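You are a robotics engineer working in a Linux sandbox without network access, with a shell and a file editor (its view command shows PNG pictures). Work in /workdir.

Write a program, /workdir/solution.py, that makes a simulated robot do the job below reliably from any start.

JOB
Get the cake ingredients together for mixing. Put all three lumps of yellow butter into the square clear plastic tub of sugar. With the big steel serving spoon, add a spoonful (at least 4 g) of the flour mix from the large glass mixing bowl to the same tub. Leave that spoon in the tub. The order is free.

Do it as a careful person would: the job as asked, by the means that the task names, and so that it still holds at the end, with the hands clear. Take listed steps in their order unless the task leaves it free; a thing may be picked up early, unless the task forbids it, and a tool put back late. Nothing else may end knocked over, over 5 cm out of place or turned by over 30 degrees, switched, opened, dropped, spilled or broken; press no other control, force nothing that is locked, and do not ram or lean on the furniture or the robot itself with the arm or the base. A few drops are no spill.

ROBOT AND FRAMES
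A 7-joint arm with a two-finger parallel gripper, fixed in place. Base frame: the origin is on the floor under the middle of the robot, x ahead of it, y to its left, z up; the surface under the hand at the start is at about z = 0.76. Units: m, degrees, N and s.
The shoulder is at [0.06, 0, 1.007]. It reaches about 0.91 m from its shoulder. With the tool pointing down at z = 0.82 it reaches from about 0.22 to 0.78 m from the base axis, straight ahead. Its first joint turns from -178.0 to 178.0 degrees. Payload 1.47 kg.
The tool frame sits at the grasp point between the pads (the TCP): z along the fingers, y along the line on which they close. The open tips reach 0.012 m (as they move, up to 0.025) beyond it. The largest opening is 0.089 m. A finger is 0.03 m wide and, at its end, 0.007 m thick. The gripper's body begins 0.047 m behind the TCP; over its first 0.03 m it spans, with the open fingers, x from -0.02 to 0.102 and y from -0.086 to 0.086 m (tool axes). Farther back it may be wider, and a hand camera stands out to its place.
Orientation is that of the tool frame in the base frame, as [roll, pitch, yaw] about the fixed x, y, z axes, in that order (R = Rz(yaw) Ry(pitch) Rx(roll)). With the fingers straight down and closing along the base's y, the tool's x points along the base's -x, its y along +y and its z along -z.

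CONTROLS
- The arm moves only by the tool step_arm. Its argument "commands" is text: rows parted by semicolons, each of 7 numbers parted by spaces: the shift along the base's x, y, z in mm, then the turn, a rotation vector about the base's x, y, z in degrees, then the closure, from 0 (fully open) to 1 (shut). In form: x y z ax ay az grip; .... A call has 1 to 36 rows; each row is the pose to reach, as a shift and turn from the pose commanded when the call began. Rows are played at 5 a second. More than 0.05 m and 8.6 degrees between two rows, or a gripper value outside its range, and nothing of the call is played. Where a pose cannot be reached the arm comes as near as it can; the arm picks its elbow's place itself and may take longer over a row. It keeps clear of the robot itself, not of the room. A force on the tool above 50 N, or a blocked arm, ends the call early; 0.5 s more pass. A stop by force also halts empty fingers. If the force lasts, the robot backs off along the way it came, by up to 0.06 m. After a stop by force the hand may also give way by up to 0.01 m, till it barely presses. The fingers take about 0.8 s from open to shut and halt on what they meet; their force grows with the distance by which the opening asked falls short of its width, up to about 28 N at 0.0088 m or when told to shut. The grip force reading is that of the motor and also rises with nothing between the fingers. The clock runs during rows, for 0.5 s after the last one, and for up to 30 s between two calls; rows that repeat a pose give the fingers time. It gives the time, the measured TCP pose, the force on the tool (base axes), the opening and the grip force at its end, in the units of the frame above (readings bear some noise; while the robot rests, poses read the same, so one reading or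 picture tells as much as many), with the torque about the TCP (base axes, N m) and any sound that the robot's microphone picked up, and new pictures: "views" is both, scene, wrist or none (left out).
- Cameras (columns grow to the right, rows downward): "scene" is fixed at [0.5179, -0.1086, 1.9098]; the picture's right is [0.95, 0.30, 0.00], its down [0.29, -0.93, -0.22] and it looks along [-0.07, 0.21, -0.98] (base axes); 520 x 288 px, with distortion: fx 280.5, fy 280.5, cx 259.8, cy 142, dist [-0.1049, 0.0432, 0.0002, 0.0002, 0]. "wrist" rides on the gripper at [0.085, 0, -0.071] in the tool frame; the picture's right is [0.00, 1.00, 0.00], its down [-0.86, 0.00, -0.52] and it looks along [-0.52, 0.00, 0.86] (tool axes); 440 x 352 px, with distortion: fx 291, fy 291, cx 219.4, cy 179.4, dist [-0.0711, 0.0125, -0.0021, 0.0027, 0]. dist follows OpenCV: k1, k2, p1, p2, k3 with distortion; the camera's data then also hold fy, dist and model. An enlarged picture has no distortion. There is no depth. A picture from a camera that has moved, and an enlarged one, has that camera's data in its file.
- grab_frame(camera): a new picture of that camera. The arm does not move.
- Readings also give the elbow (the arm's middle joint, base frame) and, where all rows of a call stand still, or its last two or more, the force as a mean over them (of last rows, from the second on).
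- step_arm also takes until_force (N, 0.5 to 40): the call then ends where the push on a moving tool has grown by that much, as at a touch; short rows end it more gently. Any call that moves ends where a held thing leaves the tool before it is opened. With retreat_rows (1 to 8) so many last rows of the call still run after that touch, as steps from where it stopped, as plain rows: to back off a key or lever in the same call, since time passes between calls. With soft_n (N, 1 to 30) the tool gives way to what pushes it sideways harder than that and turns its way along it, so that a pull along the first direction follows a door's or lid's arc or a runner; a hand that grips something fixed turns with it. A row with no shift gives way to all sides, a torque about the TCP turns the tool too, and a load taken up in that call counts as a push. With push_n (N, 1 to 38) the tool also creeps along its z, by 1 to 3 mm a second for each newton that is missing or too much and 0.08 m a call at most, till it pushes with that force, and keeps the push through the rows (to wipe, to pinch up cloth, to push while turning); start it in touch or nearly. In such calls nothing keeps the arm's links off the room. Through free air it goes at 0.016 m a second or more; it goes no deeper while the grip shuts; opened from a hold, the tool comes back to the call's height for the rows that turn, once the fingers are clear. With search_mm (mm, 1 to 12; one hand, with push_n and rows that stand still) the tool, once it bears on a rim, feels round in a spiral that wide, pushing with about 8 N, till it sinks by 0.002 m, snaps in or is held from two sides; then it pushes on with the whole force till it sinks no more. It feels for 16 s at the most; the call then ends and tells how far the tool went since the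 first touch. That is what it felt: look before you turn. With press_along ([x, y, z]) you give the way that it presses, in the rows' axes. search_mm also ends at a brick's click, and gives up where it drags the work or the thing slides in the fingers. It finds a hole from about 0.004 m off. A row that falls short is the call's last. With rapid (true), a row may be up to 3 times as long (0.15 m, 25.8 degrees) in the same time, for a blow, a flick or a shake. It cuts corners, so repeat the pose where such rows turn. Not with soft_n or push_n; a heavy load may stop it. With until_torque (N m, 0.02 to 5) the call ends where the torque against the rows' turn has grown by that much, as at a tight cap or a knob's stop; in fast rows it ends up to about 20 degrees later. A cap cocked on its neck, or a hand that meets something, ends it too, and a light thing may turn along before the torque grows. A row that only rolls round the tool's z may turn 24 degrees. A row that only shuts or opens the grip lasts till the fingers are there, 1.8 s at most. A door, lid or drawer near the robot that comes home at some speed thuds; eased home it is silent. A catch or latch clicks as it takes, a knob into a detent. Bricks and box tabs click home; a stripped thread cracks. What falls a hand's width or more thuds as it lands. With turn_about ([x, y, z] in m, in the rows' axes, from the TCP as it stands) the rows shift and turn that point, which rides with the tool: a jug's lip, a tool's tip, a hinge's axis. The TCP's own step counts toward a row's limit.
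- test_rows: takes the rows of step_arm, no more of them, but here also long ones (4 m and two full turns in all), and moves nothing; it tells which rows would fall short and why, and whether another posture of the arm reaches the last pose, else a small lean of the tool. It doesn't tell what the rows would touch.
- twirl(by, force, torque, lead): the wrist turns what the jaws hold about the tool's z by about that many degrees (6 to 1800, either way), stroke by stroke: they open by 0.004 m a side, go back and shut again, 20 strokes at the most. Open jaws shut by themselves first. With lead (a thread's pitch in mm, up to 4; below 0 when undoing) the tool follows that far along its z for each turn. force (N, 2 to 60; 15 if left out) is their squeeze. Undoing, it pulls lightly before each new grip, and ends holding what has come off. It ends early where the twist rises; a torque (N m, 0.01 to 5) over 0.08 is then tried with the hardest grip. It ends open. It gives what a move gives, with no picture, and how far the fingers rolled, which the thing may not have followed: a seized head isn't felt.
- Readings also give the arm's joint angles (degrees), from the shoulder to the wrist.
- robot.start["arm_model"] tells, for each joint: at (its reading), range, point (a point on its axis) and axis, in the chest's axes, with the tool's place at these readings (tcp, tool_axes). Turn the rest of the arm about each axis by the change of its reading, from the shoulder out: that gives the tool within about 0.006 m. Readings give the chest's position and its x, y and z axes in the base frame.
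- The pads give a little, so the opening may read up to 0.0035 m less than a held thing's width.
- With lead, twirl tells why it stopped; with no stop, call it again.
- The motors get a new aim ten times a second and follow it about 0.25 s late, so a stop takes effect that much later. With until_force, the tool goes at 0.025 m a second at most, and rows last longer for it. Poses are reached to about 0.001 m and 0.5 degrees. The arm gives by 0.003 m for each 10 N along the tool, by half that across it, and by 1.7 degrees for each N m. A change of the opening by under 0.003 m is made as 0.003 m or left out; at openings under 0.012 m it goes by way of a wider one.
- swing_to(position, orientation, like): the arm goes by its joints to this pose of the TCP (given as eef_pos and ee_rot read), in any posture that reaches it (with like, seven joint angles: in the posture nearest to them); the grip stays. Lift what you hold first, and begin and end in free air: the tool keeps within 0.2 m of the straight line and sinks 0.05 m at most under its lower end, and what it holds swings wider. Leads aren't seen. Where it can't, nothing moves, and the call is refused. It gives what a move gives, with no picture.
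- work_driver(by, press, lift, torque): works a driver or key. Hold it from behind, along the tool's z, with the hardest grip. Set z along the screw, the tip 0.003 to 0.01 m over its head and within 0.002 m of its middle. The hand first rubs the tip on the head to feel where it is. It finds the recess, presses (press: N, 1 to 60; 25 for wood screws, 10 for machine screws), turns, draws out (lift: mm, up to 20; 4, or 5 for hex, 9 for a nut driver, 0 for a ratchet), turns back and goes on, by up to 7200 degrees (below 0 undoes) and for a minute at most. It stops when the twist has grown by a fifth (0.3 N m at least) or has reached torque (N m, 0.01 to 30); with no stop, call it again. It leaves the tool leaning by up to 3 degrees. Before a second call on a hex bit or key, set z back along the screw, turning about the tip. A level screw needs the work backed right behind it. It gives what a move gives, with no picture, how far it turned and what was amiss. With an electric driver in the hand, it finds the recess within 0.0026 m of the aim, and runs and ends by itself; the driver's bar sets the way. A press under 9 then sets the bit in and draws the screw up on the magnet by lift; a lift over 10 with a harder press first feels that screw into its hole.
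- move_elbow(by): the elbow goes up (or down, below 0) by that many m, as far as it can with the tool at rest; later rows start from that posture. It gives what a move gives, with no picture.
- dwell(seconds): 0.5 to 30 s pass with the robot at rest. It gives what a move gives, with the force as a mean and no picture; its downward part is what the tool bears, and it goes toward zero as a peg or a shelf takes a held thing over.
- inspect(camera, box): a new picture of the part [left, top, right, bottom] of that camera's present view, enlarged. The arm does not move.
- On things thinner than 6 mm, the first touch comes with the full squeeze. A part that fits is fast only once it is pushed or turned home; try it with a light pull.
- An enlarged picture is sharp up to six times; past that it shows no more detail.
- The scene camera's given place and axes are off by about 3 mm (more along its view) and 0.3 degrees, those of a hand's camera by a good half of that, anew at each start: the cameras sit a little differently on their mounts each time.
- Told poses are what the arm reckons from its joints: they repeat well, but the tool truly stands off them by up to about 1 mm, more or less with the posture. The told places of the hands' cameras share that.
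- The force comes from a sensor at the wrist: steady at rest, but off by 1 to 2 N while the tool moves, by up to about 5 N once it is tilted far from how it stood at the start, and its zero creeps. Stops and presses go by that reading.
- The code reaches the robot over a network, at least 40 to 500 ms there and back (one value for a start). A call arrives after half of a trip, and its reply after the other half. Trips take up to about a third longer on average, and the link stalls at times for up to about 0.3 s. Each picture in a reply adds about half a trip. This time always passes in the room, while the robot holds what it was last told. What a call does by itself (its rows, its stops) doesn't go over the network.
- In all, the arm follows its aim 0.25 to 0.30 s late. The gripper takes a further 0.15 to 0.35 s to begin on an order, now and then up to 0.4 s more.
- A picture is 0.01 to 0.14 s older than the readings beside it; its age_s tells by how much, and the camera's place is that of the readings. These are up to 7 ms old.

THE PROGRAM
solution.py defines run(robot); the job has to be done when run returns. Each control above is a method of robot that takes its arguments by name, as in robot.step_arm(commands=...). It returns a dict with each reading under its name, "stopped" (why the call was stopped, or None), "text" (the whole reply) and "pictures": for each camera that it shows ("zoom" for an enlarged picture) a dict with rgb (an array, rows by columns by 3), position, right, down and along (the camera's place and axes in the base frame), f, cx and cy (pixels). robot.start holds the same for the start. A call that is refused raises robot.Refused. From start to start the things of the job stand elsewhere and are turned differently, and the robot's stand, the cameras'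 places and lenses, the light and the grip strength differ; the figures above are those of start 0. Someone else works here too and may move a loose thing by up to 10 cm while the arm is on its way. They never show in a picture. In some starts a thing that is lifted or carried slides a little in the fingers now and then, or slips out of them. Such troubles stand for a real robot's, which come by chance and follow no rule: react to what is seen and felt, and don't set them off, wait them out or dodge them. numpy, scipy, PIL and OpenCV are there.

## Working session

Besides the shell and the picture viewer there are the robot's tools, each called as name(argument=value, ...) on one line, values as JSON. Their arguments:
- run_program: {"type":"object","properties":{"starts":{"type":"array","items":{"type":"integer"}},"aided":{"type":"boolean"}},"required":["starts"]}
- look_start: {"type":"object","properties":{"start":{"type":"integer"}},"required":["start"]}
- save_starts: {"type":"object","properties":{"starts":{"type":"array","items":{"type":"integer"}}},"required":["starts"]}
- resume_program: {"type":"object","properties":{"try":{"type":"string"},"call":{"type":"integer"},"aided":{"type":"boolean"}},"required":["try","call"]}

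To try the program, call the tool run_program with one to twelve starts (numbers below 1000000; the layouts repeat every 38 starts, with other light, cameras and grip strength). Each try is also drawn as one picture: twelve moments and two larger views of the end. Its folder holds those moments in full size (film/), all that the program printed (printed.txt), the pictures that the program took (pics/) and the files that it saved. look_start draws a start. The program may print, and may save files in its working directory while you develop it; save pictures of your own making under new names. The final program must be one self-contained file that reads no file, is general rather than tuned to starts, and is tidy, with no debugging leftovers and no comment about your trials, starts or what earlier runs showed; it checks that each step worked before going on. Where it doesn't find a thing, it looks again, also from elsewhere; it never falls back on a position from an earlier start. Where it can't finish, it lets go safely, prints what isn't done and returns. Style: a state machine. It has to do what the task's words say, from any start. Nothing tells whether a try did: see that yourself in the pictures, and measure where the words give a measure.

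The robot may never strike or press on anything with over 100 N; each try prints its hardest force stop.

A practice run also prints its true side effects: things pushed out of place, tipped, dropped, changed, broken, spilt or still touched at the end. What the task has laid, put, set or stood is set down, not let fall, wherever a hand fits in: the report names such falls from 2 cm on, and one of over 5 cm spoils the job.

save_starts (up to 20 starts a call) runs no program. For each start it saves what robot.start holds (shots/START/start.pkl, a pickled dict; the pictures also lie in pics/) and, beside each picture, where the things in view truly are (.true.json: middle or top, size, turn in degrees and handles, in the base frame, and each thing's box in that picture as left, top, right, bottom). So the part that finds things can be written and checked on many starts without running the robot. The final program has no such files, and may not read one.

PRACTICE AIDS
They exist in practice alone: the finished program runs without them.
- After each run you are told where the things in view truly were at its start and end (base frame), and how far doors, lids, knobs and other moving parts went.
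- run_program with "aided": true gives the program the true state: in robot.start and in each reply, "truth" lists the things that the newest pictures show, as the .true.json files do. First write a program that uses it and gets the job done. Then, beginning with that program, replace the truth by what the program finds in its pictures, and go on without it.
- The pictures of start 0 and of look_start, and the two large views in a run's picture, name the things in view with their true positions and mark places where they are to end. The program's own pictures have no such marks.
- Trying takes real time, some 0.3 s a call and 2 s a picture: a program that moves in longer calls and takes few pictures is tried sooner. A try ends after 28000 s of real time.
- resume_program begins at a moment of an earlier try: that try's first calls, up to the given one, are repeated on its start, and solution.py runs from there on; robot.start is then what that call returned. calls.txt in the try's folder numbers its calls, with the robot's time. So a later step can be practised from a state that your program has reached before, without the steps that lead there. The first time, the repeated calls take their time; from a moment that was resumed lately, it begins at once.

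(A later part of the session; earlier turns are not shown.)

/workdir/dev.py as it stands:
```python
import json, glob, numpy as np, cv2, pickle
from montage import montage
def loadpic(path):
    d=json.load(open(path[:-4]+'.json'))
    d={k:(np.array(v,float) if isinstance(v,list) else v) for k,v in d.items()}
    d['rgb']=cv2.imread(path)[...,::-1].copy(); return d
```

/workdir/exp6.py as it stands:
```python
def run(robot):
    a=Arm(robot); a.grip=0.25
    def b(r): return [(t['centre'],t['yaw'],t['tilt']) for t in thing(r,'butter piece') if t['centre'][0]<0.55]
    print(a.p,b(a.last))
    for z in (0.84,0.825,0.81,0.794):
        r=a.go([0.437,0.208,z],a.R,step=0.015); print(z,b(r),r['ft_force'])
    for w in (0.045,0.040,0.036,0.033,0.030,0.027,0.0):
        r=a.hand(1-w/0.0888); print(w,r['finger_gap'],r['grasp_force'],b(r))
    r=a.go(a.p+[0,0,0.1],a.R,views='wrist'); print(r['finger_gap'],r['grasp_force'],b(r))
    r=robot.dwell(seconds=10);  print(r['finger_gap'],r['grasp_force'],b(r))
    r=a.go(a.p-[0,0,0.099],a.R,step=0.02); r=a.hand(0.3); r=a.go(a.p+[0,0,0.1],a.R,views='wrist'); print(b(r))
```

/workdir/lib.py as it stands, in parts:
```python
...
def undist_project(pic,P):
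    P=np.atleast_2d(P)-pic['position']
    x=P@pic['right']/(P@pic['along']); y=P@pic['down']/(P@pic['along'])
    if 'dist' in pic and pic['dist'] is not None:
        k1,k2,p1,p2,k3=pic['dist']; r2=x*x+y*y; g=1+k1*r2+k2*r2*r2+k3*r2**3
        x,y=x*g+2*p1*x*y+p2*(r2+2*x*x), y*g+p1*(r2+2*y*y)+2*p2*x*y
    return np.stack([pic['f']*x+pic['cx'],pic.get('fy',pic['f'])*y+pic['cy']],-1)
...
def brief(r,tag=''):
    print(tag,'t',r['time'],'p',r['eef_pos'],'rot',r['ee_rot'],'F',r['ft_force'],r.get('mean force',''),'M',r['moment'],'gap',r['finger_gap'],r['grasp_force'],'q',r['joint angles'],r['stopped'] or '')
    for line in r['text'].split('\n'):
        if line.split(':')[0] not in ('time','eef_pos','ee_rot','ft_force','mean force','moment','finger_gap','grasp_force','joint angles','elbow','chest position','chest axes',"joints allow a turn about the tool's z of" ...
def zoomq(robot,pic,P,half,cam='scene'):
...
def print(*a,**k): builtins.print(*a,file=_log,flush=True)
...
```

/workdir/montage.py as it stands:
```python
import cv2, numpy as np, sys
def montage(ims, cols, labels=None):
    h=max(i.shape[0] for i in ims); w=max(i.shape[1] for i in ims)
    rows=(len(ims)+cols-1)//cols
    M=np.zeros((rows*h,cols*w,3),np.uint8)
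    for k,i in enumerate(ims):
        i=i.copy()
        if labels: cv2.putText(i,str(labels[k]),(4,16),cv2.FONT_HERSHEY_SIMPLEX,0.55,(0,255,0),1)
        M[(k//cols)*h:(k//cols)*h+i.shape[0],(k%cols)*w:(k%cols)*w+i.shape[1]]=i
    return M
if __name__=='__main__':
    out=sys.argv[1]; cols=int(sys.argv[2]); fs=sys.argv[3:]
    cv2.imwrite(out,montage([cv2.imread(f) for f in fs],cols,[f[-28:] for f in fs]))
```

View /workdir/tmp/m1.png

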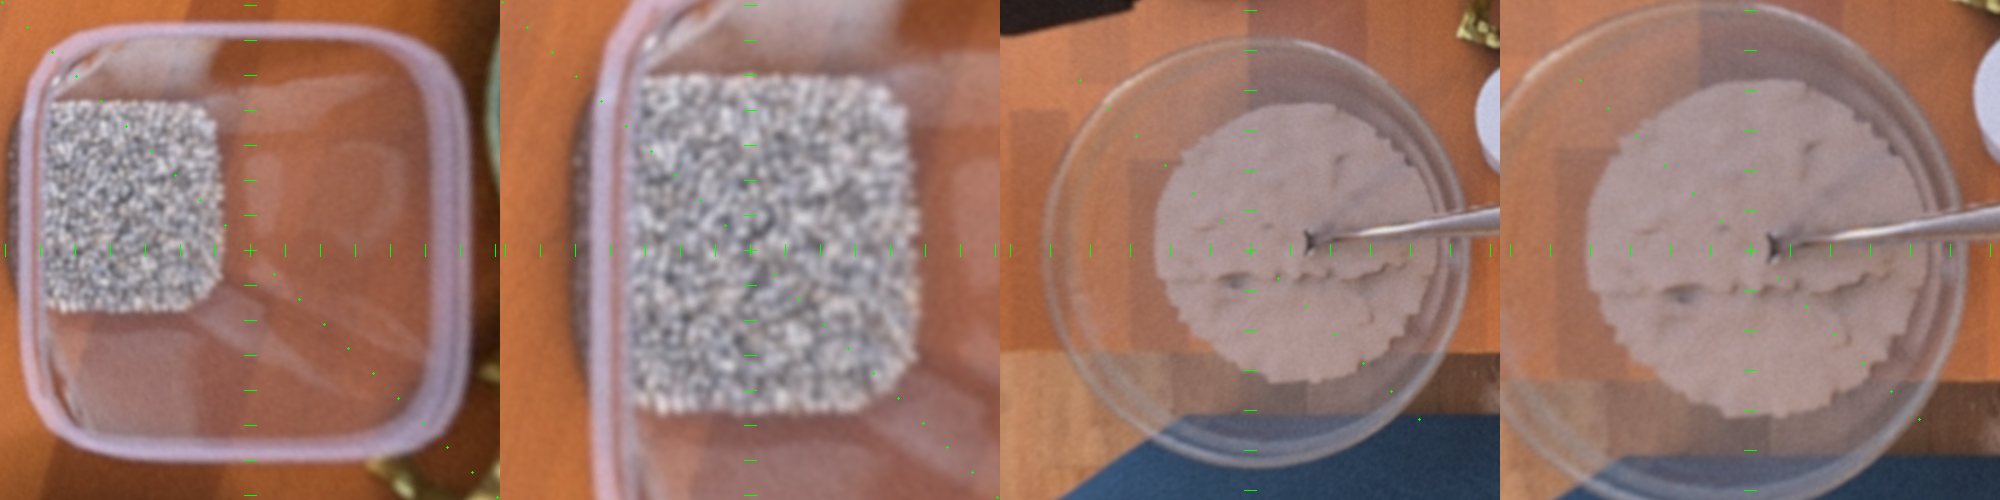

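```bash
cd /workdir; cat >> dev.py <<'E'
def start(s): return pickle.load(open(f'/workdir/shots/{s}/start.pkl','rb'))
def truth(s,cam='scene'): return json.load(open(f'/workdir/shots/{s}/pics/000_{cam}.true.json'))['things']
E
cat > tmp/col.py <<'E'
import sys; sys.path.insert(0,'/workdir')
from dev import *
from lib import undist_project
res={}
for s in range(40):
    d=start(s)
    for cam in ('scene','wrist'):
        p=d['pictures'][cam]; hsv=cv2.cvtColor(cv2.GaussianBlur(p['rgb'],(0,0),1).astype(np.float32)/255,cv2.COLOR_RGB2HSV)
        H,W=hsv.shape[:2]
        def add(k,P):
            u,v=undist_project(p,P)[0]
            if 3<u<W-3 and 3<v<(H-3 if cam=='scene' else 215): 
                h=hsv[int(round(v)),int(round(u))].copy(); h[0]=(h[0]+120)%360-120; res.setdefault((cam,k),[]).append(h)
        for t in truth(s,cam):
            c=np.array(t['centre'])
            if 'butter p' in t['name']: add('butter',c); add('table',c*[1,1,0]+[-0.04,0.04,0.76])
            if 'mixing' in t['name']: add('flour',c+[-0.03,0.03,0])
            if 'plastic tub' in t['name']: add('sugar',c*[1,1,0]+[0,0,0.78])
for k,v in res.items():
    v=np.array(v); print(k,len(v),[np.round(np.percentile(v[:,i],[0,5,50,95,100]),2).tolist() for i in range(3)] if 0 else ' | '.join(' '.join('%.2f'%x for x in np.percentile(v[:,i],[0,5,50,95,100])) for i in range(3)))
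ims=[cv2.resize(start(s)['pictures']['wrist']['rgb'][...,::-1],None,fx=.5,fy=.5,interpolation=cv2.INTER_AREA) for s in range(40)]
cv2.imwrite('tmp/m1.png',montage(ims,8,list(range(40))))
E
python3 tmp/col.py
```

```text
('scene', 'butter') 120 34.29 36.58 46.90 58.24 60.00 | 0.05 0.15 0.32 0.49 0.54 | 0.68 0.77 0.98 1.00 1.00
('scene', 'table') 120 13.33 17.74 22.24 24.42 34.21 | 0.25 0.44 0.63 0.72 0.75 | 0.51 0.56 0.74 0.88 1.00
('scene', 'sugar') 40 -120.00 -112.40 -8.33 234.00 234.00 | 0.01 0.02 0.06 0.12 0.13 | 0.44 0.54 0.66 0.80 0.85
('scene', 'flour') 40 -70.00 -47.79 1.07 15.43 18.62 | 0.06 0.07 0.12 0.20 0.23 | 0.55 0.60 0.72 0.86 0.91
('wrist', 'butter') 51 21.60 35.32 49.57 60.97 68.75 | 0.01 0.08 0.29 0.48 0.54 | 0.78 0.80 0.95 1.00 1.00
('wrist', 'table') 56 9.82 18.64 24.00 26.16 26.67 | 0.34 0.49 0.70 0.77 0.79 | 0.55 0.59 0.76 0.94 1.00
('wrist', 'sugar') 36 -102.00 -94.19 -36.74 59.00 225.60 | 0.04 0.05 0.10 0.20 0.37 | 0.39 0.55 0.66 0.84 0.91
('wrist', 'flour') 19 -30.00 -23.77 5.45 15.18 16.80 | 0.05 0.06 0.12 0.23 0.25 | 0.56 0.59 0.73 0.88 0.91
```

View /workdir/tmp/m1.png

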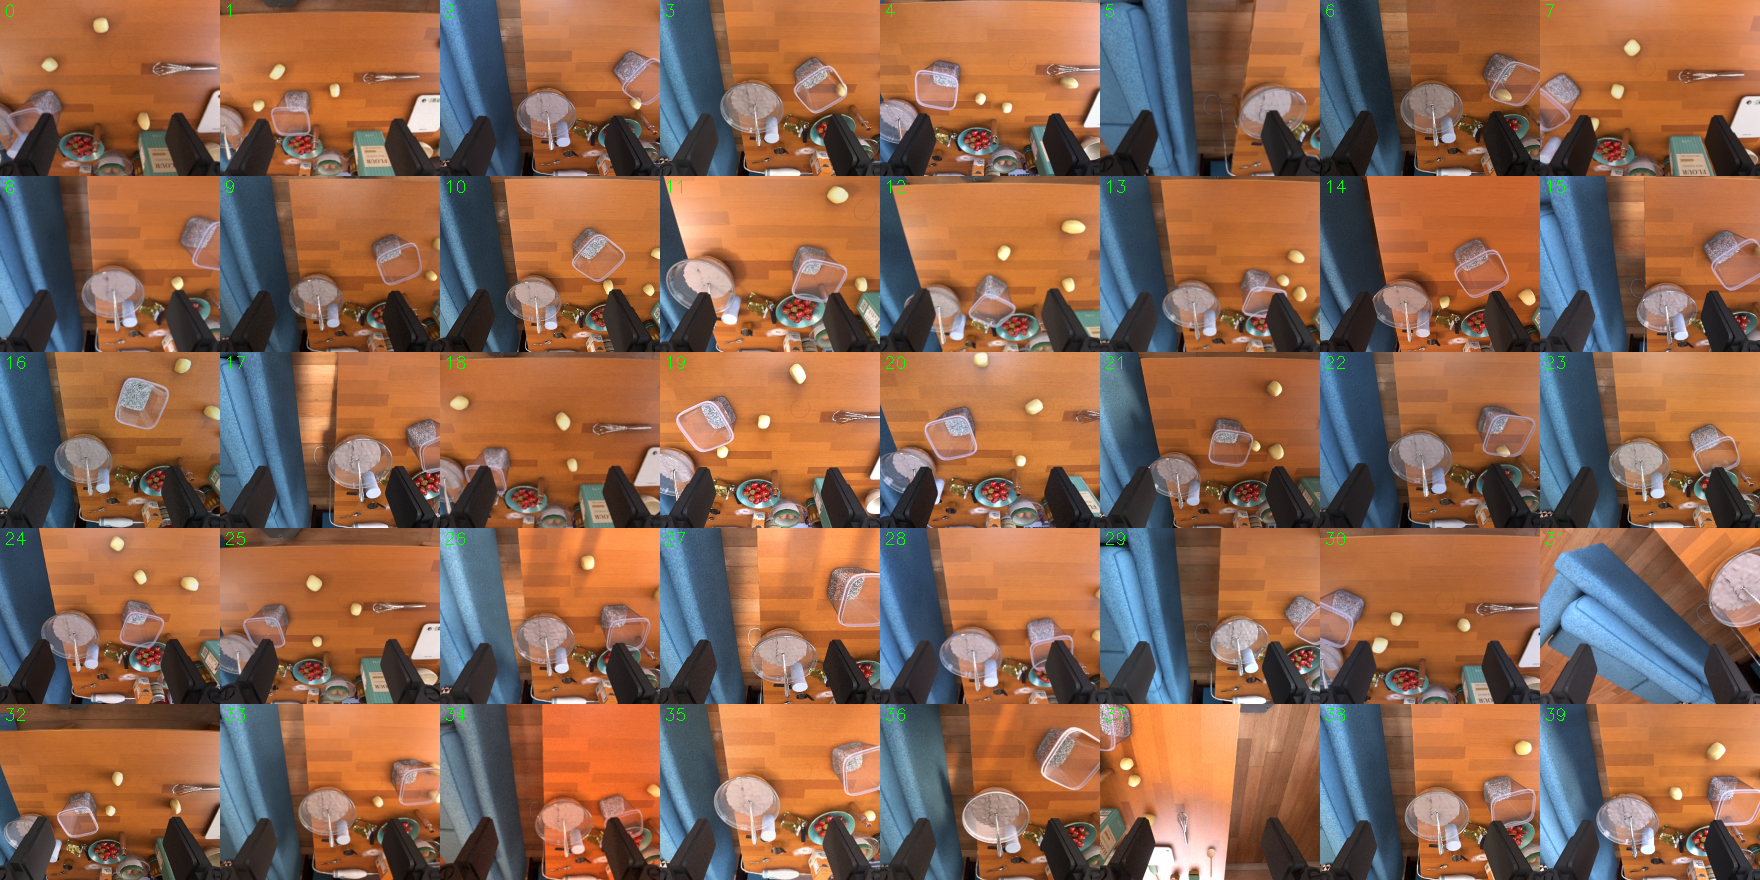

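```bash
cd /workdir; mkdir -p src; cat > src/a_base.py <<'E'
"""Put three lumps of butter, a spoonful of flour and the serving spoon into the tub of sugar.

The job is a state machine (class Job). Lengths are in m and angles in degrees, in the base frame.
"""

import itertools
from collections import Counter
from dataclasses import dataclass, replace

import cv2
import numpy as np
from scipy import ndimage
from scipy.optimize import least_squares, minimize
from scipy.spatial.transform import Rotation

TABLE = 0.76
UP = np.array([0.0, 0.0, 1.0])
TRAVEL = TABLE + 0.23  # height of the TCP at which a held lump clears the tub and the spoon
REACH = 0.98  # nothing farther from the base axis can be picked up
LUMPS = 3

TUB_RIM = TABLE + 0.142
SUGAR = TABLE + 0.02
BOWL_RIM = TABLE + 0.106
BOWL_RADIUS = 0.107
FLOUR = TABLE + 0.05
FLOUR_RADIUS = 0.084

OPENING = 0.0888
CAMERA_ON_TOOL = np.array([0.085, 0.0, -0.071])
CAMERA_PITCH = 31.0  # the wrist camera looks this far back from the tool's z


class Trouble(Exception):
    """A step did not work; the job looks again and goes on from what it sees."""


class Dropped(Trouble):
    """The held thing has left the fingers."""


# ---------------------------------------------------------------- geometry


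def wrap(angle, period=360.0):
    return (angle + period / 2) % period - period / 2


def toward(heading, rise=0.0):
    """Unit vector(s) with this heading and this angle above the horizontal."""
    heading, rise = np.broadcast_arrays(np.radians(heading), np.radians(rise))
    return np.stack([np.cos(rise) * np.cos(heading), np.cos(rise) * np.sin(heading), np.sin(rise)], -1)


def bearing(vector):
    return float(np.degrees(np.arctan2(vector[1], vector[0])))


def level_gap(a, b):
    return float(np.hypot(a[0] - b[0], a[1] - b[1]))


def at_height(point, z):
    return np.array([point[0], point[1], z])


def normalised(vectors):
    return vectors / np.linalg.norm(vectors, axis=-1, keepdims=True)


def grid(*axes):
    return np.array(list(itertools.product(*axes)), float)


@dataclass
class Pose:
    """A tool pose with level jaws: the camera is on the heading's side, and the fingers lean that way."""

    p: np.ndarray
    heading: float
    lean: float = 0.0

    @property
    def axes(self):
        x, z = toward(self.heading, self.lean), toward(self.heading, self.lean - 90)
        return np.column_stack([x, np.cross(z, x), z])

    def to_base(self, points):
        return self.p + points @ self.axes.T

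    def to_tool(self, points):
        return (points - self.p) @ self.axes

    def shifted(self, shift):
        return replace(self, p=self.p + shift)

    def backed(self, distance):
        return self.shifted(-distance * self.axes[:, 2])

    @classmethod
    def holding(cls, on_tool, place, heading, lean):
        """The pose that brings a point which rides on the tool to this place."""
        return cls(place - cls(np.zeros(3), heading, lean).to_base(on_tool), heading, lean)

    @classmethod
    def viewing(cls, target, distance, heading, lean):
        """The pose from which the wrist camera has the target in the middle of its picture."""
        camera = target - distance * toward(heading, lean - CAMERA_PITCH - 90)
        return cls.holding(CAMERA_ON_TOOL, camera, heading, lean)


def finger_reach(gap):
    """How far the fingertips stand out beyond the TCP."""
    return 0.026 - 0.0135 * (gap / OPENING) ** 3


def finger_points(gap):
    """Points on the fingers and their linkage, in tool axes."""
    half, tip = gap / 2, finger_reach(gap)
    knuckle = np.array([0.055 + 0.35 * gap, -0.037 - 3.4 * gap**2])
    link = np.vstack([np.linspace([half + 0.016, tip - 0.04], knuckle, 8), np.linspace(knuckle, [0.052, -0.08], 4)])
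    side = np.vstack([
        grid((-0.016, 0, 0.016), [half + 0.007], tip - np.linspace(0, 0.037, 5)),
        grid((-0.009, 0.009), [half + 0.013], tip - np.linspace(0.008, 0.04, 4)),
        [(x, y, z) for x in (-0.007, 0.007) for y, z in link],
    ])
    return np.vstack([side, side * [1, -1, 1]])


def hand_points(gap):
    """Points on the whole hand: fingers, body, connector box and camera."""
    return np.vstack([
        finger_points(gap),
        grid((-0.021, 0.021), np.linspace(-0.052, 0.052, 11), [-0.045]),
        grid((-0.027, 0.027), np.linspace(-0.052, 0.052, 5), [-0.075]),
        grid((-0.038, 0.038), (-0.045, 0, 0.045), (-0.12, -0.16)),
        grid((-0.057, -0.035), (-0.022, 0, 0.022), (-0.078, -0.118)),
        grid([0.074], (-0.015, 0, 0.015), [-0.074]),
        grid([0.1], (-0.015, 0, 0.015), [-0.06]),
        grid([0.114], (-0.015, 0, 0.015), [-0.085]),
    ])


# ---------------------------------------------------------------- the things


@dataclass
class Lump:
    """A lump of butter as a rounded block (a superellipsoid) that stands on the table."""

    centre: np.ndarray
    yaw: float = 0.0
    half: tuple = (0.021, 0.021, 0.024)

    POWER = 2.8

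    @property
    def axes(self):
        return np.column_stack([toward(self.yaw), toward(self.yaw + 90), UP])

    def extent(self, directions):
        """How far it reaches from its centre along each direction."""
        dual = self.POWER / (self.POWER - 1)
        return (np.abs(directions @ self.axes * self.half) ** dual).sum(-1) ** (1 / dual)

    def surface(self):
        rays = toward(*grid(range(0, 360, 30), range(-90, 91, 30)).T)
        rays /= ((np.abs(rays) ** self.POWER).sum(-1) ** (1 / self.POWER))[:, None]
        return self.centre + (rays * self.half) @ self.axes.T


@dataclass
class Tub:
    """The tapered tub with rounded corners; its centre is given at the height of the rim."""

    centre: np.ndarray
    yaw: float

    def outside_wall(self, points):
        """Level distance from the inner face of the wall, below zero within the tub."""
        local = np.abs((points - self.centre) @ np.column_stack([toward(self.yaw), toward(self.yaw + 90)]))
        half = np.interp(points[..., 2], (SUGAR, TUB_RIM), (0.047, 0.055))
        corner = np.interp(points[..., 2], (SUGAR, TUB_RIM), (0.018, 0.024))
        beyond = local - (half - corner)[..., None]
        return np.linalg.norm(np.maximum(beyond, 0), axis=-1) + np.minimum(beyond.max(-1), 0) - corner

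    def clearance(self, points):
        level = np.abs(self.outside_wall(points) - 0.003) - 0.003
        above = points[..., 2] - TUB_RIM
        return np.where(above > 0, np.hypot(np.maximum(level, 0), above), np.maximum(level, above))

    def corners(self):
        return [wrap(self.yaw + 45 + 90 * k) for k in range(4)]

    def corner_near(self, heading):
        return heading + wrap(self.yaw + 45 - heading, 90)

    def spot(self, heading, distance, z):
        return at_height(self.centre + distance * toward(heading), z)


@dataclass
class Spoon:
    """The serving spoon; heading and tilt are those of the way from its head to the end of its handle."""

    centre: np.ndarray
    heading: float
    tilt: float

    TIP, HEAD, NECK, END = -0.1225, -0.087, -0.045, 0.1215
    STATIONS = (-0.1225, -0.087, -0.045, -0.02, 0.0, 0.02, 0.04, 0.06, 0.08, 0.1, 0.113, 0.1215)
    HALF_WIDTH = (0.006, 0.02, 0.0028, 0.0028, 0.0033, 0.004, 0.005, 0.0062, 0.0075, 0.0082, 0.0078, 0.003)
    ARCH = (0.001, -0.001, 0.003, 0.0058, 0.0065, 0.0058, 0.0035, 0.0005, -0.0022, -0.004, -0.0042, -0.0042)

    @property
    def axes(self):
        along, up = toward(self.heading, self.tilt), toward(self.heading, self.tilt + 90)
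        return np.column_stack([along, np.cross(up, along), up])

    @classmethod
    def half_width(cls, station):
        return np.interp(station, cls.STATIONS, cls.HALF_WIDTH)

    @classmethod
    def local(cls, station, across=0.0):
        station, across = np.broadcast_arrays(station, across)
        return np.stack([station, across, np.interp(station, cls.STATIONS, cls.ARCH)], -1)

    def point(self, station, across=0.0):
        return self.centre + self.local(station, across) @ self.axes.T


def bowl_clearance(bowl, points):
    level = np.linalg.norm((points - bowl)[..., :2], axis=-1) - BOWL_RADIUS
    return np.hypot(np.maximum(level, 0), np.maximum(points[..., 2] - BOWL_RIM, 0))


E
cat > src/b_arm.py <<'E'
# ---------------------------------------------------------------- the arm


class Kinematics:
    """The arm's model, used to tell which poses are in comfortable reach."""

    STRETCHED = 37.0  # least angle of the elbow that leaves some reach in hand

    def __init__(self, start):
        model, chest = start["arm_model"], np.array(start["chest axes"])
        self.points = np.array(start["chest position"]) + np.array(model["point"]) @ chest
        self.axes = normalised(np.array(model["axis"]) @ chest)
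        self.at = np.array(model["at"])
        self.tcp = np.array(start["eef_pos"])
        self.tool = Rotation.from_euler("xyz", start["ee_rot"], degrees=True).as_matrix()
        self.low, self.high = (np.array(model["range"]) + [12, -12]).T
        self.low[3] = self.STRETCHED
        self.shoulder = self.points[0]

    def azimuth(self, point):
        return bearing(point - self.shoulder)

    def forward(self, angles):
        """The TCP, the tool's axes, and the point and the axis of each joint."""
        turn, shift, points, axes = np.eye(3), np.zeros(3), [], []
        steps = Rotation.from_rotvec(self.axes * np.radians(angles - self.at)[:, None]).as_matrix()
        for point, axis, step in zip(self.points, self.axes, steps):
            points.append(turn @ point + shift)
            axes.append(turn @ axis)
            shift, turn = shift + turn @ (point - step @ point), turn @ step
        return turn @ self.tcp + shift, turn @ self.tool, np.array(points), np.array(axes)

    def solve(self, pose):
        """Joint angles for the pose with the elbow up, or None."""
        azimuth, goal = self.azimuth(pose.p), pose.axes
        angles = np.clip([azimuth, 25, 0, 90, 0, 60, wrap(azimuth - pose.heading)], self.low, self.high)
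        for _ in range(40):
            tcp, tool, points, axes = self.forward(angles)
            error = np.r_[pose.p - tcp, 0.2 * Rotation.from_matrix(goal @ tool.T).as_rotvec()]
            if np.linalg.norm(error) < 0.001:
                return angles
            jacobian = np.hstack([np.cross(axes, tcp - points), 0.2 * axes]).T
            free = np.array([1, 1, 0.1, 1, 1, 1, 1.0])
            step = free * (jacobian.T @ np.linalg.solve(jacobian * free @ jacobian.T + 2e-4 * np.eye(6), error))
            step = np.degrees(step)
            angles = np.clip(angles + step * min(1.0, 25 / np.abs(step).max()), self.low, self.high)
        return None

    def reaches(self, *poses):
        return all(self.solve(pose) is not None for pose in poses)

    def raised(self, pose, z):
        """The pose at this height or above, drawn in toward the shoulder as far as the reach demands."""
        high = replace(pose, p=at_height(pose.p, max(z, pose.p[2])))
        for inward in np.arange(0, 0.2, 0.015):
            drawn = high.shifted(-inward * toward(self.azimuth(pose.p)))
            if self.reaches(drawn):
                return drawn
        return high

    def hidden(self, angles, eye, targets, margin=0.0):
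        """Which of the targets the arm hides from an eye."""
        tcp, tool, points, _ = self.forward(angles)
        chain = [points[0] - 0.27 * UP, points[0], points[2], points[3], points[5], points[6], tcp - 0.06 * tool[:, 2]]
        radii = (0.075, 0.09, 0.075, 0.085, 0.06, 0.052)
        balls = np.vstack([np.linspace(a, b, 10) for a, b in zip(chain, chain[1:])]) - eye
        rays = normalised(targets - eye)
        off_ray = (balls**2).sum(-1) - (rays @ balls.T) ** 2
        return (off_ray < (np.repeat(radii, 10) + margin) ** 2).any(-1)


class Arm:
    """Moves the tool along smooth paths and keeps the newest readings."""

    ROW_TIME = 0.2
    MOST_ROWS = 36

    def __init__(self, robot):
        self.robot = robot
        self.model = Kinematics(robot.start)
        self.closure = 0.0
        self.reading = robot.start
        self.aim = self.measured()

    def measured(self):
        turn = Rotation.from_euler("xyz", self.reading["ee_rot"], degrees=True)
        return np.array(self.reading["eef_pos"], float), turn.as_matrix()

    @property
    def pose(self):
        position, axes = self.aim
        heading = wrap(bearing(axes[:, 1]) + 90)
        return Pose(position, heading, float(np.degrees(np.arctan2(axes[:, 2] @ toward(heading), -axes[2, 2]))))

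    @property
    def angles(self):
        return np.array(self.reading["joint angles"])

    @property
    def gap(self):
        return self.reading["finger_gap"]

    @property
    def squeeze(self):
        return self.reading["grasp_force"]

    def look(self, camera):
        return View(self.robot.grab_frame(camera=camera)["pictures"][camera])

    def enlarge(self, camera, view, target, radius):
        """An enlarged picture of what lies within the radius of the target, or None if it is out of view."""
        half = radius * view.f / np.linalg.norm(target - view.eye)
        middle = view.project(target)
        if not view.contains(middle):
            return None
        box = np.clip([middle - half, middle + half], 0, view.size).round().astype(int).ravel().tolist()
        return View(self.robot.inspect(camera=camera, box=box)["pictures"]["zoom"])

    def play(self, rows, **options):
        """Run rows of (position, axes); returns whether the last one was reached."""
        position, axes = self.aim
        text = "; ".join(
            " ".join(f"{value:.3f}" for value in (
                *(1000 * (p - position)), *Rotation.from_matrix(r @ axes.T).as_rotvec(degrees=True), self.closure))
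            for p, r in rows)
        self.reading = self.robot.step_arm(commands=text, **options)
        position, axes = self.measured()
        miss = np.linalg.norm(position - rows[-1][0])
        twist = np.degrees(Rotation.from_matrix(axes @ rows[-1][1].T).magnitude())
        arrived = not self.reading["stopped"] and miss < 0.004 and twist < 2
        self.aim = rows[-1] if arrived else (position, axes)
        if "left the tool" in (self.reading["stopped"] or ""):
            raise Dropped("the held thing slipped out of the fingers")
        return arrived

    def rows_along(self, poses, speed, turn_rate):
        """Rows that follow straight legs between the poses, starting and ending gently."""
        knots = []
        for pose in [self.pose, *poses]:
            azimuth = self.model.azimuth(pose.p)
            knots.append([*pose.p, azimuth + wrap(pose.heading - azimuth), pose.lean])
        legs = np.diff(knots, axis=0)
        spans = np.maximum(np.linalg.norm(legs[:, :3], axis=1) / speed, np.hypot(legs[:, 3], legs[:, 4]) / turn_rate)
        clock = np.r_[0, np.cumsum(spans + 1e-6)]
        count = int(np.ceil(clock[-1] / self.ROW_TIME)) + 2
        pace = np.minimum(np.minimum(np.arange(1, count + 1), np.arange(count, 0, -1)), 3)
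        times = clock[-1] * np.cumsum(pace) / pace.sum()
        values = np.column_stack([np.interp(times, clock, column) for column in np.transpose(knots)])
        return [(row[:3], Pose(row[:3], *row[3:]).axes) for row in values]

    def move(self, *poses, speed=0.2, turn_rate=38.0):
        rows = self.rows_along(poses, speed, turn_rate)
        rows.append(rows[-1])
        for first in range(0, len(rows), self.MOST_ROWS):
            if not self.play(rows[first:first + self.MOST_ROWS]):
                raise Trouble(f"the arm did not reach its pose ({self.reading['stopped'] or 'it fell short'})")

    def feel(self, pose, force):
        """Move slowly to the pose; returns False if a touch ended the move first."""
        return self.play(self.rows_along([pose], 0.04, 20.0)[:self.MOST_ROWS], until_force=force)

    def travel(self, pose, height=TRAVEL):
        """Go up, round the shoulder to above the pose, and down to it."""
        start, end = self.model.raised(self.pose, height), self.model.raised(pose, height)
        polar = []
        for one in (start, end):
            azimuth = self.model.azimuth(one.p)
            polar.append([azimuth, level_gap(one.p, self.model.shoulder), one.p[2],
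                          wrap(one.heading - azimuth), one.lean])
        arc = [Pose(at_height(self.model.shoulder + radius * toward(azimuth), z), azimuth + turn, lean)
               for azimuth, radius, z, turn, lean in np.linspace(*polar, 9)]
        self.move(*arc, pose)

    def swing(self, pose):
        """Go to a pose in free air by the joints, into the posture with the elbow up."""
        angles = self.model.solve(pose)
        if angles is None:
            raise Trouble("a pose to look from is out of reach")
        orientation = Rotation.from_matrix(pose.axes).as_euler("xyz", degrees=True)
        self.reading = self.robot.swing_to(position=pose.p.tolist(), orientation=orientation.tolist(),
                                           like=angles.tolist())
        self.aim = self.measured()
        if self.reading["stopped"]:
            raise Trouble(f"the arm was stopped ({self.reading['stopped']})")

    def set_gap(self, gap, now=True):
        """Ask for an opening of the jaws, at once or along with the next move."""
        self.closure = float(np.clip(1 - gap / OPENING, 0, 1))
        if now:
            self.play([self.aim])


E
cat > src/c_view.py <<'E'
# ---------------------------------------------------------------- seeing


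class View:
    """A picture together with its camera."""

    def __init__(self, picture):
        self.rgb = picture["rgb"].astype(np.float32) / 255
        self.size = np.array(self.rgb.shape[1::-1])
        self.eye = np.array(picture["position"], float)
        self.axes = np.column_stack([picture["right"], picture["down"], picture["along"]])
        self.f = picture["f"]
        self.matrix = np.array([[self.f, 0, picture["cx"]], [0, picture.get("fy", self.f), picture["cy"]], [0, 0, 1]])
        self.dist = np.array(picture.get("dist", np.zeros(5)), float)

    def project(self, points):
        local = (points - self.eye) @ self.axes
        depth = np.maximum(local[..., 2], 1e-3)
        x, y = np.clip(local[..., 0] / depth, -1.5, 1.5), np.clip(local[..., 1] / depth, -1.5, 1.5)
        k1, k2, p1, p2, k3 = self.dist
        r2 = x * x + y * y
        gain = 1 + r2 * (k1 + r2 * (k2 + r2 * k3))
        bent = np.stack([x * gain + 2 * p1 * x * y + p2 * (r2 + 2 * x * x),
                         y * gain + 2 * p2 * x * y + p1 * (r2 + 2 * y * y)], -1)
        return bent * np.diag(self.matrix)[:2] + self.matrix[:2, 2]

    def rays(self, pixels):
        flat = cv2.undistortPoints(np.reshape(pixels, (-1, 1, 2)).astype(float), self.matrix, self.dist)[:, 0]
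        return normalised(np.column_stack([flat, np.ones(len(flat))]) @ self.axes.T)

    def at_level(self, pixel, z):
        ray = self.rays(pixel)[0]
        return self.eye + ray * (z - self.eye[2]) / min(ray[2], -1e-3)

    def contains(self, pixels, border=0):
        return ((pixels >= border) & (pixels <= self.size - 1 - border)).all(-1)

    def sample(self, image, points, outside=0.0):
        """Values of a one-channel image, of this picture's size, where it shows the points."""
        pixels = self.project(points)
        flat = pixels.reshape(-1, 2).T[::-1]
        return ndimage.map_coordinates(image, flat, np.float32, order=1, cval=outside).reshape(pixels.shape[:-1])

    def smooth(self, sigma=0.8):
        return cv2.GaussianBlur(self.rgb, (0, 0), sigma)


class Plan:
    """A square, level map round a centre, on to which pictures are laid."""

    def __init__(self, centre, radius, step):
        self.step = step
        ticks = np.arange(-round(radius / step), round(radius / step) + 1) * step
        x, y = np.meshgrid(ticks, ticks)
        self.points = centre + np.stack([x, y, np.zeros_like(x)], -1)

    def lay(self, view, image, z):
        pixels = view.project(self.points * [1, 1, 0] + z * UP).astype(np.float32)
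        return cv2.remap(image.astype(np.float32), pixels, None, cv2.INTER_LINEAR)

    def mean_over(self, image, offsets):
        """For each place, the mean of the map at these offsets from it."""
        cells = np.round(offsets[:, :2] / self.step).astype(int)
        half = np.abs(cells).max()
        kernel = np.zeros((2 * half + 1, 2 * half + 1), np.float32)
        np.add.at(kernel, (cells[:, 1] + half, cells[:, 0] + half), 1 / len(cells))
        return cv2.filter2D(image, -1, kernel, borderType=cv2.BORDER_CONSTANT)


def disc(radius):
    return cv2.getStructuringElement(cv2.MORPH_ELLIPSE, (2 * int(round(radius)) + 1,) * 2)


def ramp(values, low, high):
    return np.clip((values - low) / (high - low), 0, 1).astype(np.float32)


def colour_ratios(rgb):
    """Green over red and blue over green, which shade leaves nearly unchanged."""
    red, green, blue = np.moveaxis(rgb + 0.02, -1, 0)
    return green / red, blue / green


def wood_mask(rgb):
    green, blue = colour_ratios(rgb)
    return (green > 0.3) & (green < 0.86) & (blue < green + 0.17) & (blue < 0.93) & (rgb[..., 0] > 0.22)


def bare_table(view):
    """Where the picture shows nothing but smooth wood."""
    rgb = view.smooth()
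    logs = np.log(rgb + 0.1)
    edges = np.hypot(cv2.Sobel(logs, -1, 1, 0), cv2.Sobel(logs, -1, 0, 1)).max(-1) / 8
    taken = ~wood_mask(rgb) | (edges > 0.06) | butter_mask(view)
    taken = cv2.morphologyEx(taken.astype(np.uint8), cv2.MORPH_CLOSE, disc(0.008 * view.f / (view.eye[2] - TABLE)))
    return (1 - taken).astype(np.float32)


def butter_mask(view):
    """Pixels that are much yellower than the wood of the table, or blown out to a yellowish white."""
    rgb = view.smooth(0.6)
    green, blue = colour_ratios(rgb)
    wood = wood_mask(rgb)
    table = np.median(green[wood]) if wood.mean() > 0.05 else 0.6
    yellow = (green > min(0.5 * table + 0.47, table + 0.22)) & (green < 1.12) & (rgb[..., 1] > 0.22)
    mask = yellow & (blue > 0.3) & ((blue < 0.87) | (rgb[..., 1] > 0.97))
    return ndimage.binary_fill_holes(mask & ndimage.binary_opening(mask, disc(1)))


@dataclass
class Sighting:
    """A lump's outline in one picture."""

    view: View
    outline: np.ndarray
    centre: np.ndarray

    def planes(self):
        """Outward normals of planes through the camera that touch the outline."""
        rays = self.view.rays(self.outline)
        middle = normalised(rays.mean(0))
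        first = normalised(np.cross(middle, self.view.axes[:, 1]))
        sideways = toward(np.arange(0, 360, 12))[:, :2] @ np.array([first, np.cross(middle, first)])
        spread = (rays / (rays @ middle)[:, None]) @ sideways.T
        whole = self.view.contains(self.outline[spread.argmax(0)], border=2)
        return normalised(sideways - np.outer(spread.max(0) + 0.5 / self.view.f, middle))[whole]


def find_lumps(view):
    """Sightings of everything with a lump's colour, size and shape, taken to stand on the table."""
    mask = butter_mask(view)
    depth = ndimage.distance_transform_edt(mask)
    labels, _ = ndimage.label(mask)
    found = []
    for label, box in enumerate(ndimage.find_objects(labels), 1):
        blob = labels[box] == label
        corner = np.array([box[1].start, box[0].start])
        place = view.at_level(corner + np.array(blob.shape[::-1]) / 2, TABLE + 0.024)
        scale = view.f / ((place - view.eye) @ view.axes[:, 2])
        thickest = depth[box][blob].max()
        if level_gap(place, np.zeros(2)) > REACH or not 0.011 < thickest / scale < 0.037:
            continue
        cores, count = ndimage.label(blob & (depth[box] > 0.75 * thickest))
        owner = cores[tuple(ndimage.distance_transform_edt(cores == 0, return_indices=True)[1])]
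        for core in range(1, count + 1):
            part = blob & (owner == core)
            part = cv2.morphologyEx(np.pad(part, 1).astype(np.uint8), cv2.MORPH_OPEN, disc(0.4 * thickest))[1:-1, 1:-1]
            pixels = np.argwhere(part)[:, ::-1] + corner
            if not 0.0007 < len(pixels) / scale**2 < 0.0042:
                continue
            outline = cv2.convexHull(pixels.astype(np.int32))[:, 0]
            if len(pixels) > 0.85 * cv2.contourArea(outline):
                found.append(Sighting(view, outline, view.at_level(pixels.mean(0), TABLE + 0.024)))
    return found


def fit_lump(sightings):
    """The rounded block that touches the planes of all the sightings."""
    planes = [(one.view.eye, one.planes()) for one in sightings]

    def lump(values):
        return Lump(np.array([values[0], values[1], TABLE + values[5]]), 1000 * values[2], tuple(values[3:]))

    def misses(values):
        guess = lump(values)
        gaps = [normals @ (guess.centre - eye) + guess.extent(normals) for eye, normals in planes]
        return 1000 * np.concatenate([*gaps, 0.3 * (values[3:] - Lump.half)])

    fits = [least_squares(misses, [*sightings[-1].centre[:2], yaw / 1000, *Lump.half], loss="soft_l1", x_scale=0.001)
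            for yaw in (0, 30, 60)]
    return lump(min(fits, key=lambda fit: fit.cost).x)


E
cat > tmp/t_lumps.py <<'E'
import sys; sys.path.insert(0,'/workdir')
from dev import *
exec(''.join(open(f).read() for f in sorted(glob.glob('/workdir/src/[a-c]_*.py'))))
import time
t0=time.time()
for s in range(40):
    d=start(s); v=View(d['pictures']['scene']); T=[np.array(t['centre']) for t in truth(s) if t['name']=='butter piece']
    F=find_lumps(v)
    miss=[t for t in T if not any(level_gap(f.centre,t)<0.02 for f in F)]
    extra=[np.round(f.centre,3) for f in F if not any(level_gap(f.centre,t)<0.02 for t in T)]
    if miss or extra: print(s,'miss',miss,'extra',extra)
print(time.time()-t0)
P='runs/005_start0/pics/'
for a,b,t in (('020','021',(0.321,0.377)),('048','050',(0.437,0.208))):
    S=[min(find_lumps(View(loadpic(P+k+'_wrist.png'))),key=lambda f:level_gap(f.centre,t)) for k in (a,b)]
    t0=time.time(); print(fit_lump(S),fit_lump(S[:1]),time.time()-t0)
K=Kinematics(start(0)); t0=time.time()
for p in (Pose(np.array([.5,.2,.8]),20,20),Pose(np.array([.77,0,.82]),0,0),Pose(np.array([.76,0,.82]),0,0),Pose(np.array([.018,.862,.80]),93,50),Pose(np.array([.45,.1,.9]),15,55),Pose(np.array([.45,.1,.9]),100,55),Pose(np.array([.27,.17,.8]),170,20)):
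    q=K.solve(p); print(None if q is None else np.round(q), round(time.time()-t0,3))
E
python3 tmp/t_lumps.py
```

```text
0 miss [] extra [array([-0.039,  0.227,  0.784]), array([-0.131,  0.011,  0.784])]
1 miss [] extra [array([0.788, 0.485, 0.784])]
2 miss [array([0.316, 0.279, 0.789])] extra [array([0.294, 0.283, 0.784])]
3 miss [] extra [array([-0.13 , -0.072,  0.784]), array([-0.124,  0.067,  0.784]), array([ 0.082, -0.179,  0.784])]
4 miss [] extra [array([0.077, 0.048, 0.784]), array([0.323, 0.818, 0.784]), array([0.771, 0.072, 0.784]), array([ 0.795, -0.006,  0.784])]
6 miss [] extra [array([-0.069,  0.042,  0.784]), array([-0.02 ,  0.078,  0.784]), array([-0.042, -0.007,  0.784]), array([0.769, 0.521, 0.784]), array([0.759, 0.358, 0.784]), array([ 0.964, -0.148,  0.784])]
8 miss [] extra [array([0.166, 0.388, 0.784]), array([0.202, 0.362, 0.784])]
9 miss [] extra [array([0.817, 0.354, 0.784])]
10 miss [] extra [array([-0.674,  0.061,  0.784]), array([-0.718,  0.102,  0.784]), array([-0.864,  0.135,  0.784]), array([-0.918,  0.166,  0.784]), array([-0.814,  0.175,  0.784]), array([-0.953,  0.201,  0.784]), array([-0.889,  0.219,  0.784]), array([-0.837,  0.219,  0.784]), array([-0.108, -0.143,  0.784]), array([-0.893,  0.286,  0.784]), array([0.177, 0.565, 0.784])]
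11 miss [] extra [array([-0.031, -0.09 ,  0.784]), array([0.063, 0.471, 0.784])]
12 miss [] extra [array([-0.152,  0.328,  0.784]), array([0.05 , 0.283, 0.784]), array([0.002, 0.239, 0.784]), array([0.086, 0.234, 0.784]), array([-0.163,  0.074,  0.784]), array([-0.107,  0.046,  0.784]), array([-0.318, -0.237,  0.784]), array([ 0.969, -0.002,  0.784]), array([ 0.872, -0.058,  0.784])]
13 miss [] extra [array([-0.044, -0.251,  0.784]), array([-0.256,  0.211,  0.784]), array([-0.25 ,  0.262,  0.784]), array([ 0.084, -0.025,  0.784])]
14 miss [] extra [array([ 0.858, -0.057,  0.784])]
15 miss [] extra [array([-0.75 ,  0.203,  0.784]), array([-0.762,  0.254,  0.784]), array([-0.747,  0.29 ,  0.784]), array([-0.688,  0.267,  0.784])]
16 miss [] extra [array([0.156, 0.455, 0.784]), array([ 0.953, -0.008,  0.784]), array([0.756, 0.508, 0.784])]
18 miss [array([0.424, 0.386, 0.789])] extra []
19 miss [array([0.47 , 0.259, 0.784]), array([0.318, 0.363, 0.789])] extra []
20 miss [array([0.65 , 0.421, 0.782])] extra [array([-0.039, -0.054,  0.784])]
21 miss [] extra [array([ 0.137, -0.216,  0.784])]
23 miss [] extra [array([ 0.372, -0.101,  0.784])]
24 miss [] extra [array([ 0.208, -0.169,  0.784]), array([ 0.248, -0.141,  0.784])]
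25 miss [] extra [array([0.094, 0.361, 0.784]), array([0.1  , 0.299, 0.784]), array([ 0.798, -0.01 ,  0.784])]
27 miss [] extra [array([-0.014, -0.096,  0.784]), array([-0.053, -0.029,  0.784])]
28 miss [] extra [array([0.21 , 0.466, 0.784]), array([ 0.818, -0.107,  0.784])]
31 miss [] extra [array([-0.503, -0.459,  0.784]), array([-0.094,  0.444,  0.784])]
32 miss [array([0.586, 0.577, 0.789]), array([0.614, 0.291, 0.782])] extra [array([-0.173,  0.517,  0.784])]
33 miss [array([0.623, 0.392, 0.784]), array([0.504, 0.35 , 0.789]), array([0.655, 0.15 , 0.782])] extra [array([-0.956, -0.091,  0.784])]
34 miss [] extra [array([ 0.111, -0.237,  0.784]), array([0.202, 0.34 , 0.784]), array([0.203, 0.294, 0.784]), array([0.238, 0.293, 0.784]), array([ 0.856, -0.006,  0.784]), array([ 0.917, -0.017,  0.784])]
35 miss [] extra [array([0.174, 0.264, 0.784]), array([ 0.753, -0.274,  0.784])]
36 miss [] extra [array([ 0.09 , -0.506,  0.784]), array([0.05 , 0.041, 0.784]), array([0.794, 0.067, 0.784])]
37 miss [] extra [array([ 0.405, -0.189,  0.784]), array([ 0.361, -0.154,  0.784])]
38 miss [] extra [array([ 0.245, -0.256,  0.784]), array([0.01 , 0.44 , 0.784]), array([0.052, 0.466, 0.784])]
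2.9856953620910645
Lump(centre=array([0.3201349 , 0.38342427, 0.78167516]), yaw=np.float64(95.45463659559422), half=(np.float64(0.020144645005497345), np.float64(0.01801033984328558), np.float64(0.02167515801848715))) Lump(centre=array([0.32005367, 0.38341868, 0.7818914 ]), yaw=np.float64(6.274033373013685), half=(np.float64(0.01810949982308834), np.float64(0.019779868094991177), np.float64(0.021891396780858267))) 0.3016533851623535
Lump(centre=array([0.43967414, 0.21056891, 0.78264178]), yaw=np.float64(34.51380902793486), half=(np.float64(0.023351112514856495), np.float64(0.016988216967328197), np.float64(0.022641780032233952))) Lump(centre=array([0.43951702, 0.21112359, 0.78440178]), yaw=np.float64(35.17411452336353), half=(np.float64(0.022314189088059114), np.float64(0.0170683603137637), np.float64(0.0244017840955742))) 0.18633389472961426
[ 24.  12.  -1. 143.  -9.   6.  12.] 0.007
[ 0. 62. -0. 45. -0. 72.  0.] 0.011
[ 0. 58. -0. 53. -0. 69.  0.] 0.016
[93. 76.  0. 48.  0.  6. -1.] 0.021
None 0.046
[ -12.    7.    0.  130.   51.   77. -140.] 0.05
[  31.   -8.   -0.  156.   17.   49. -153.] 0.053
```

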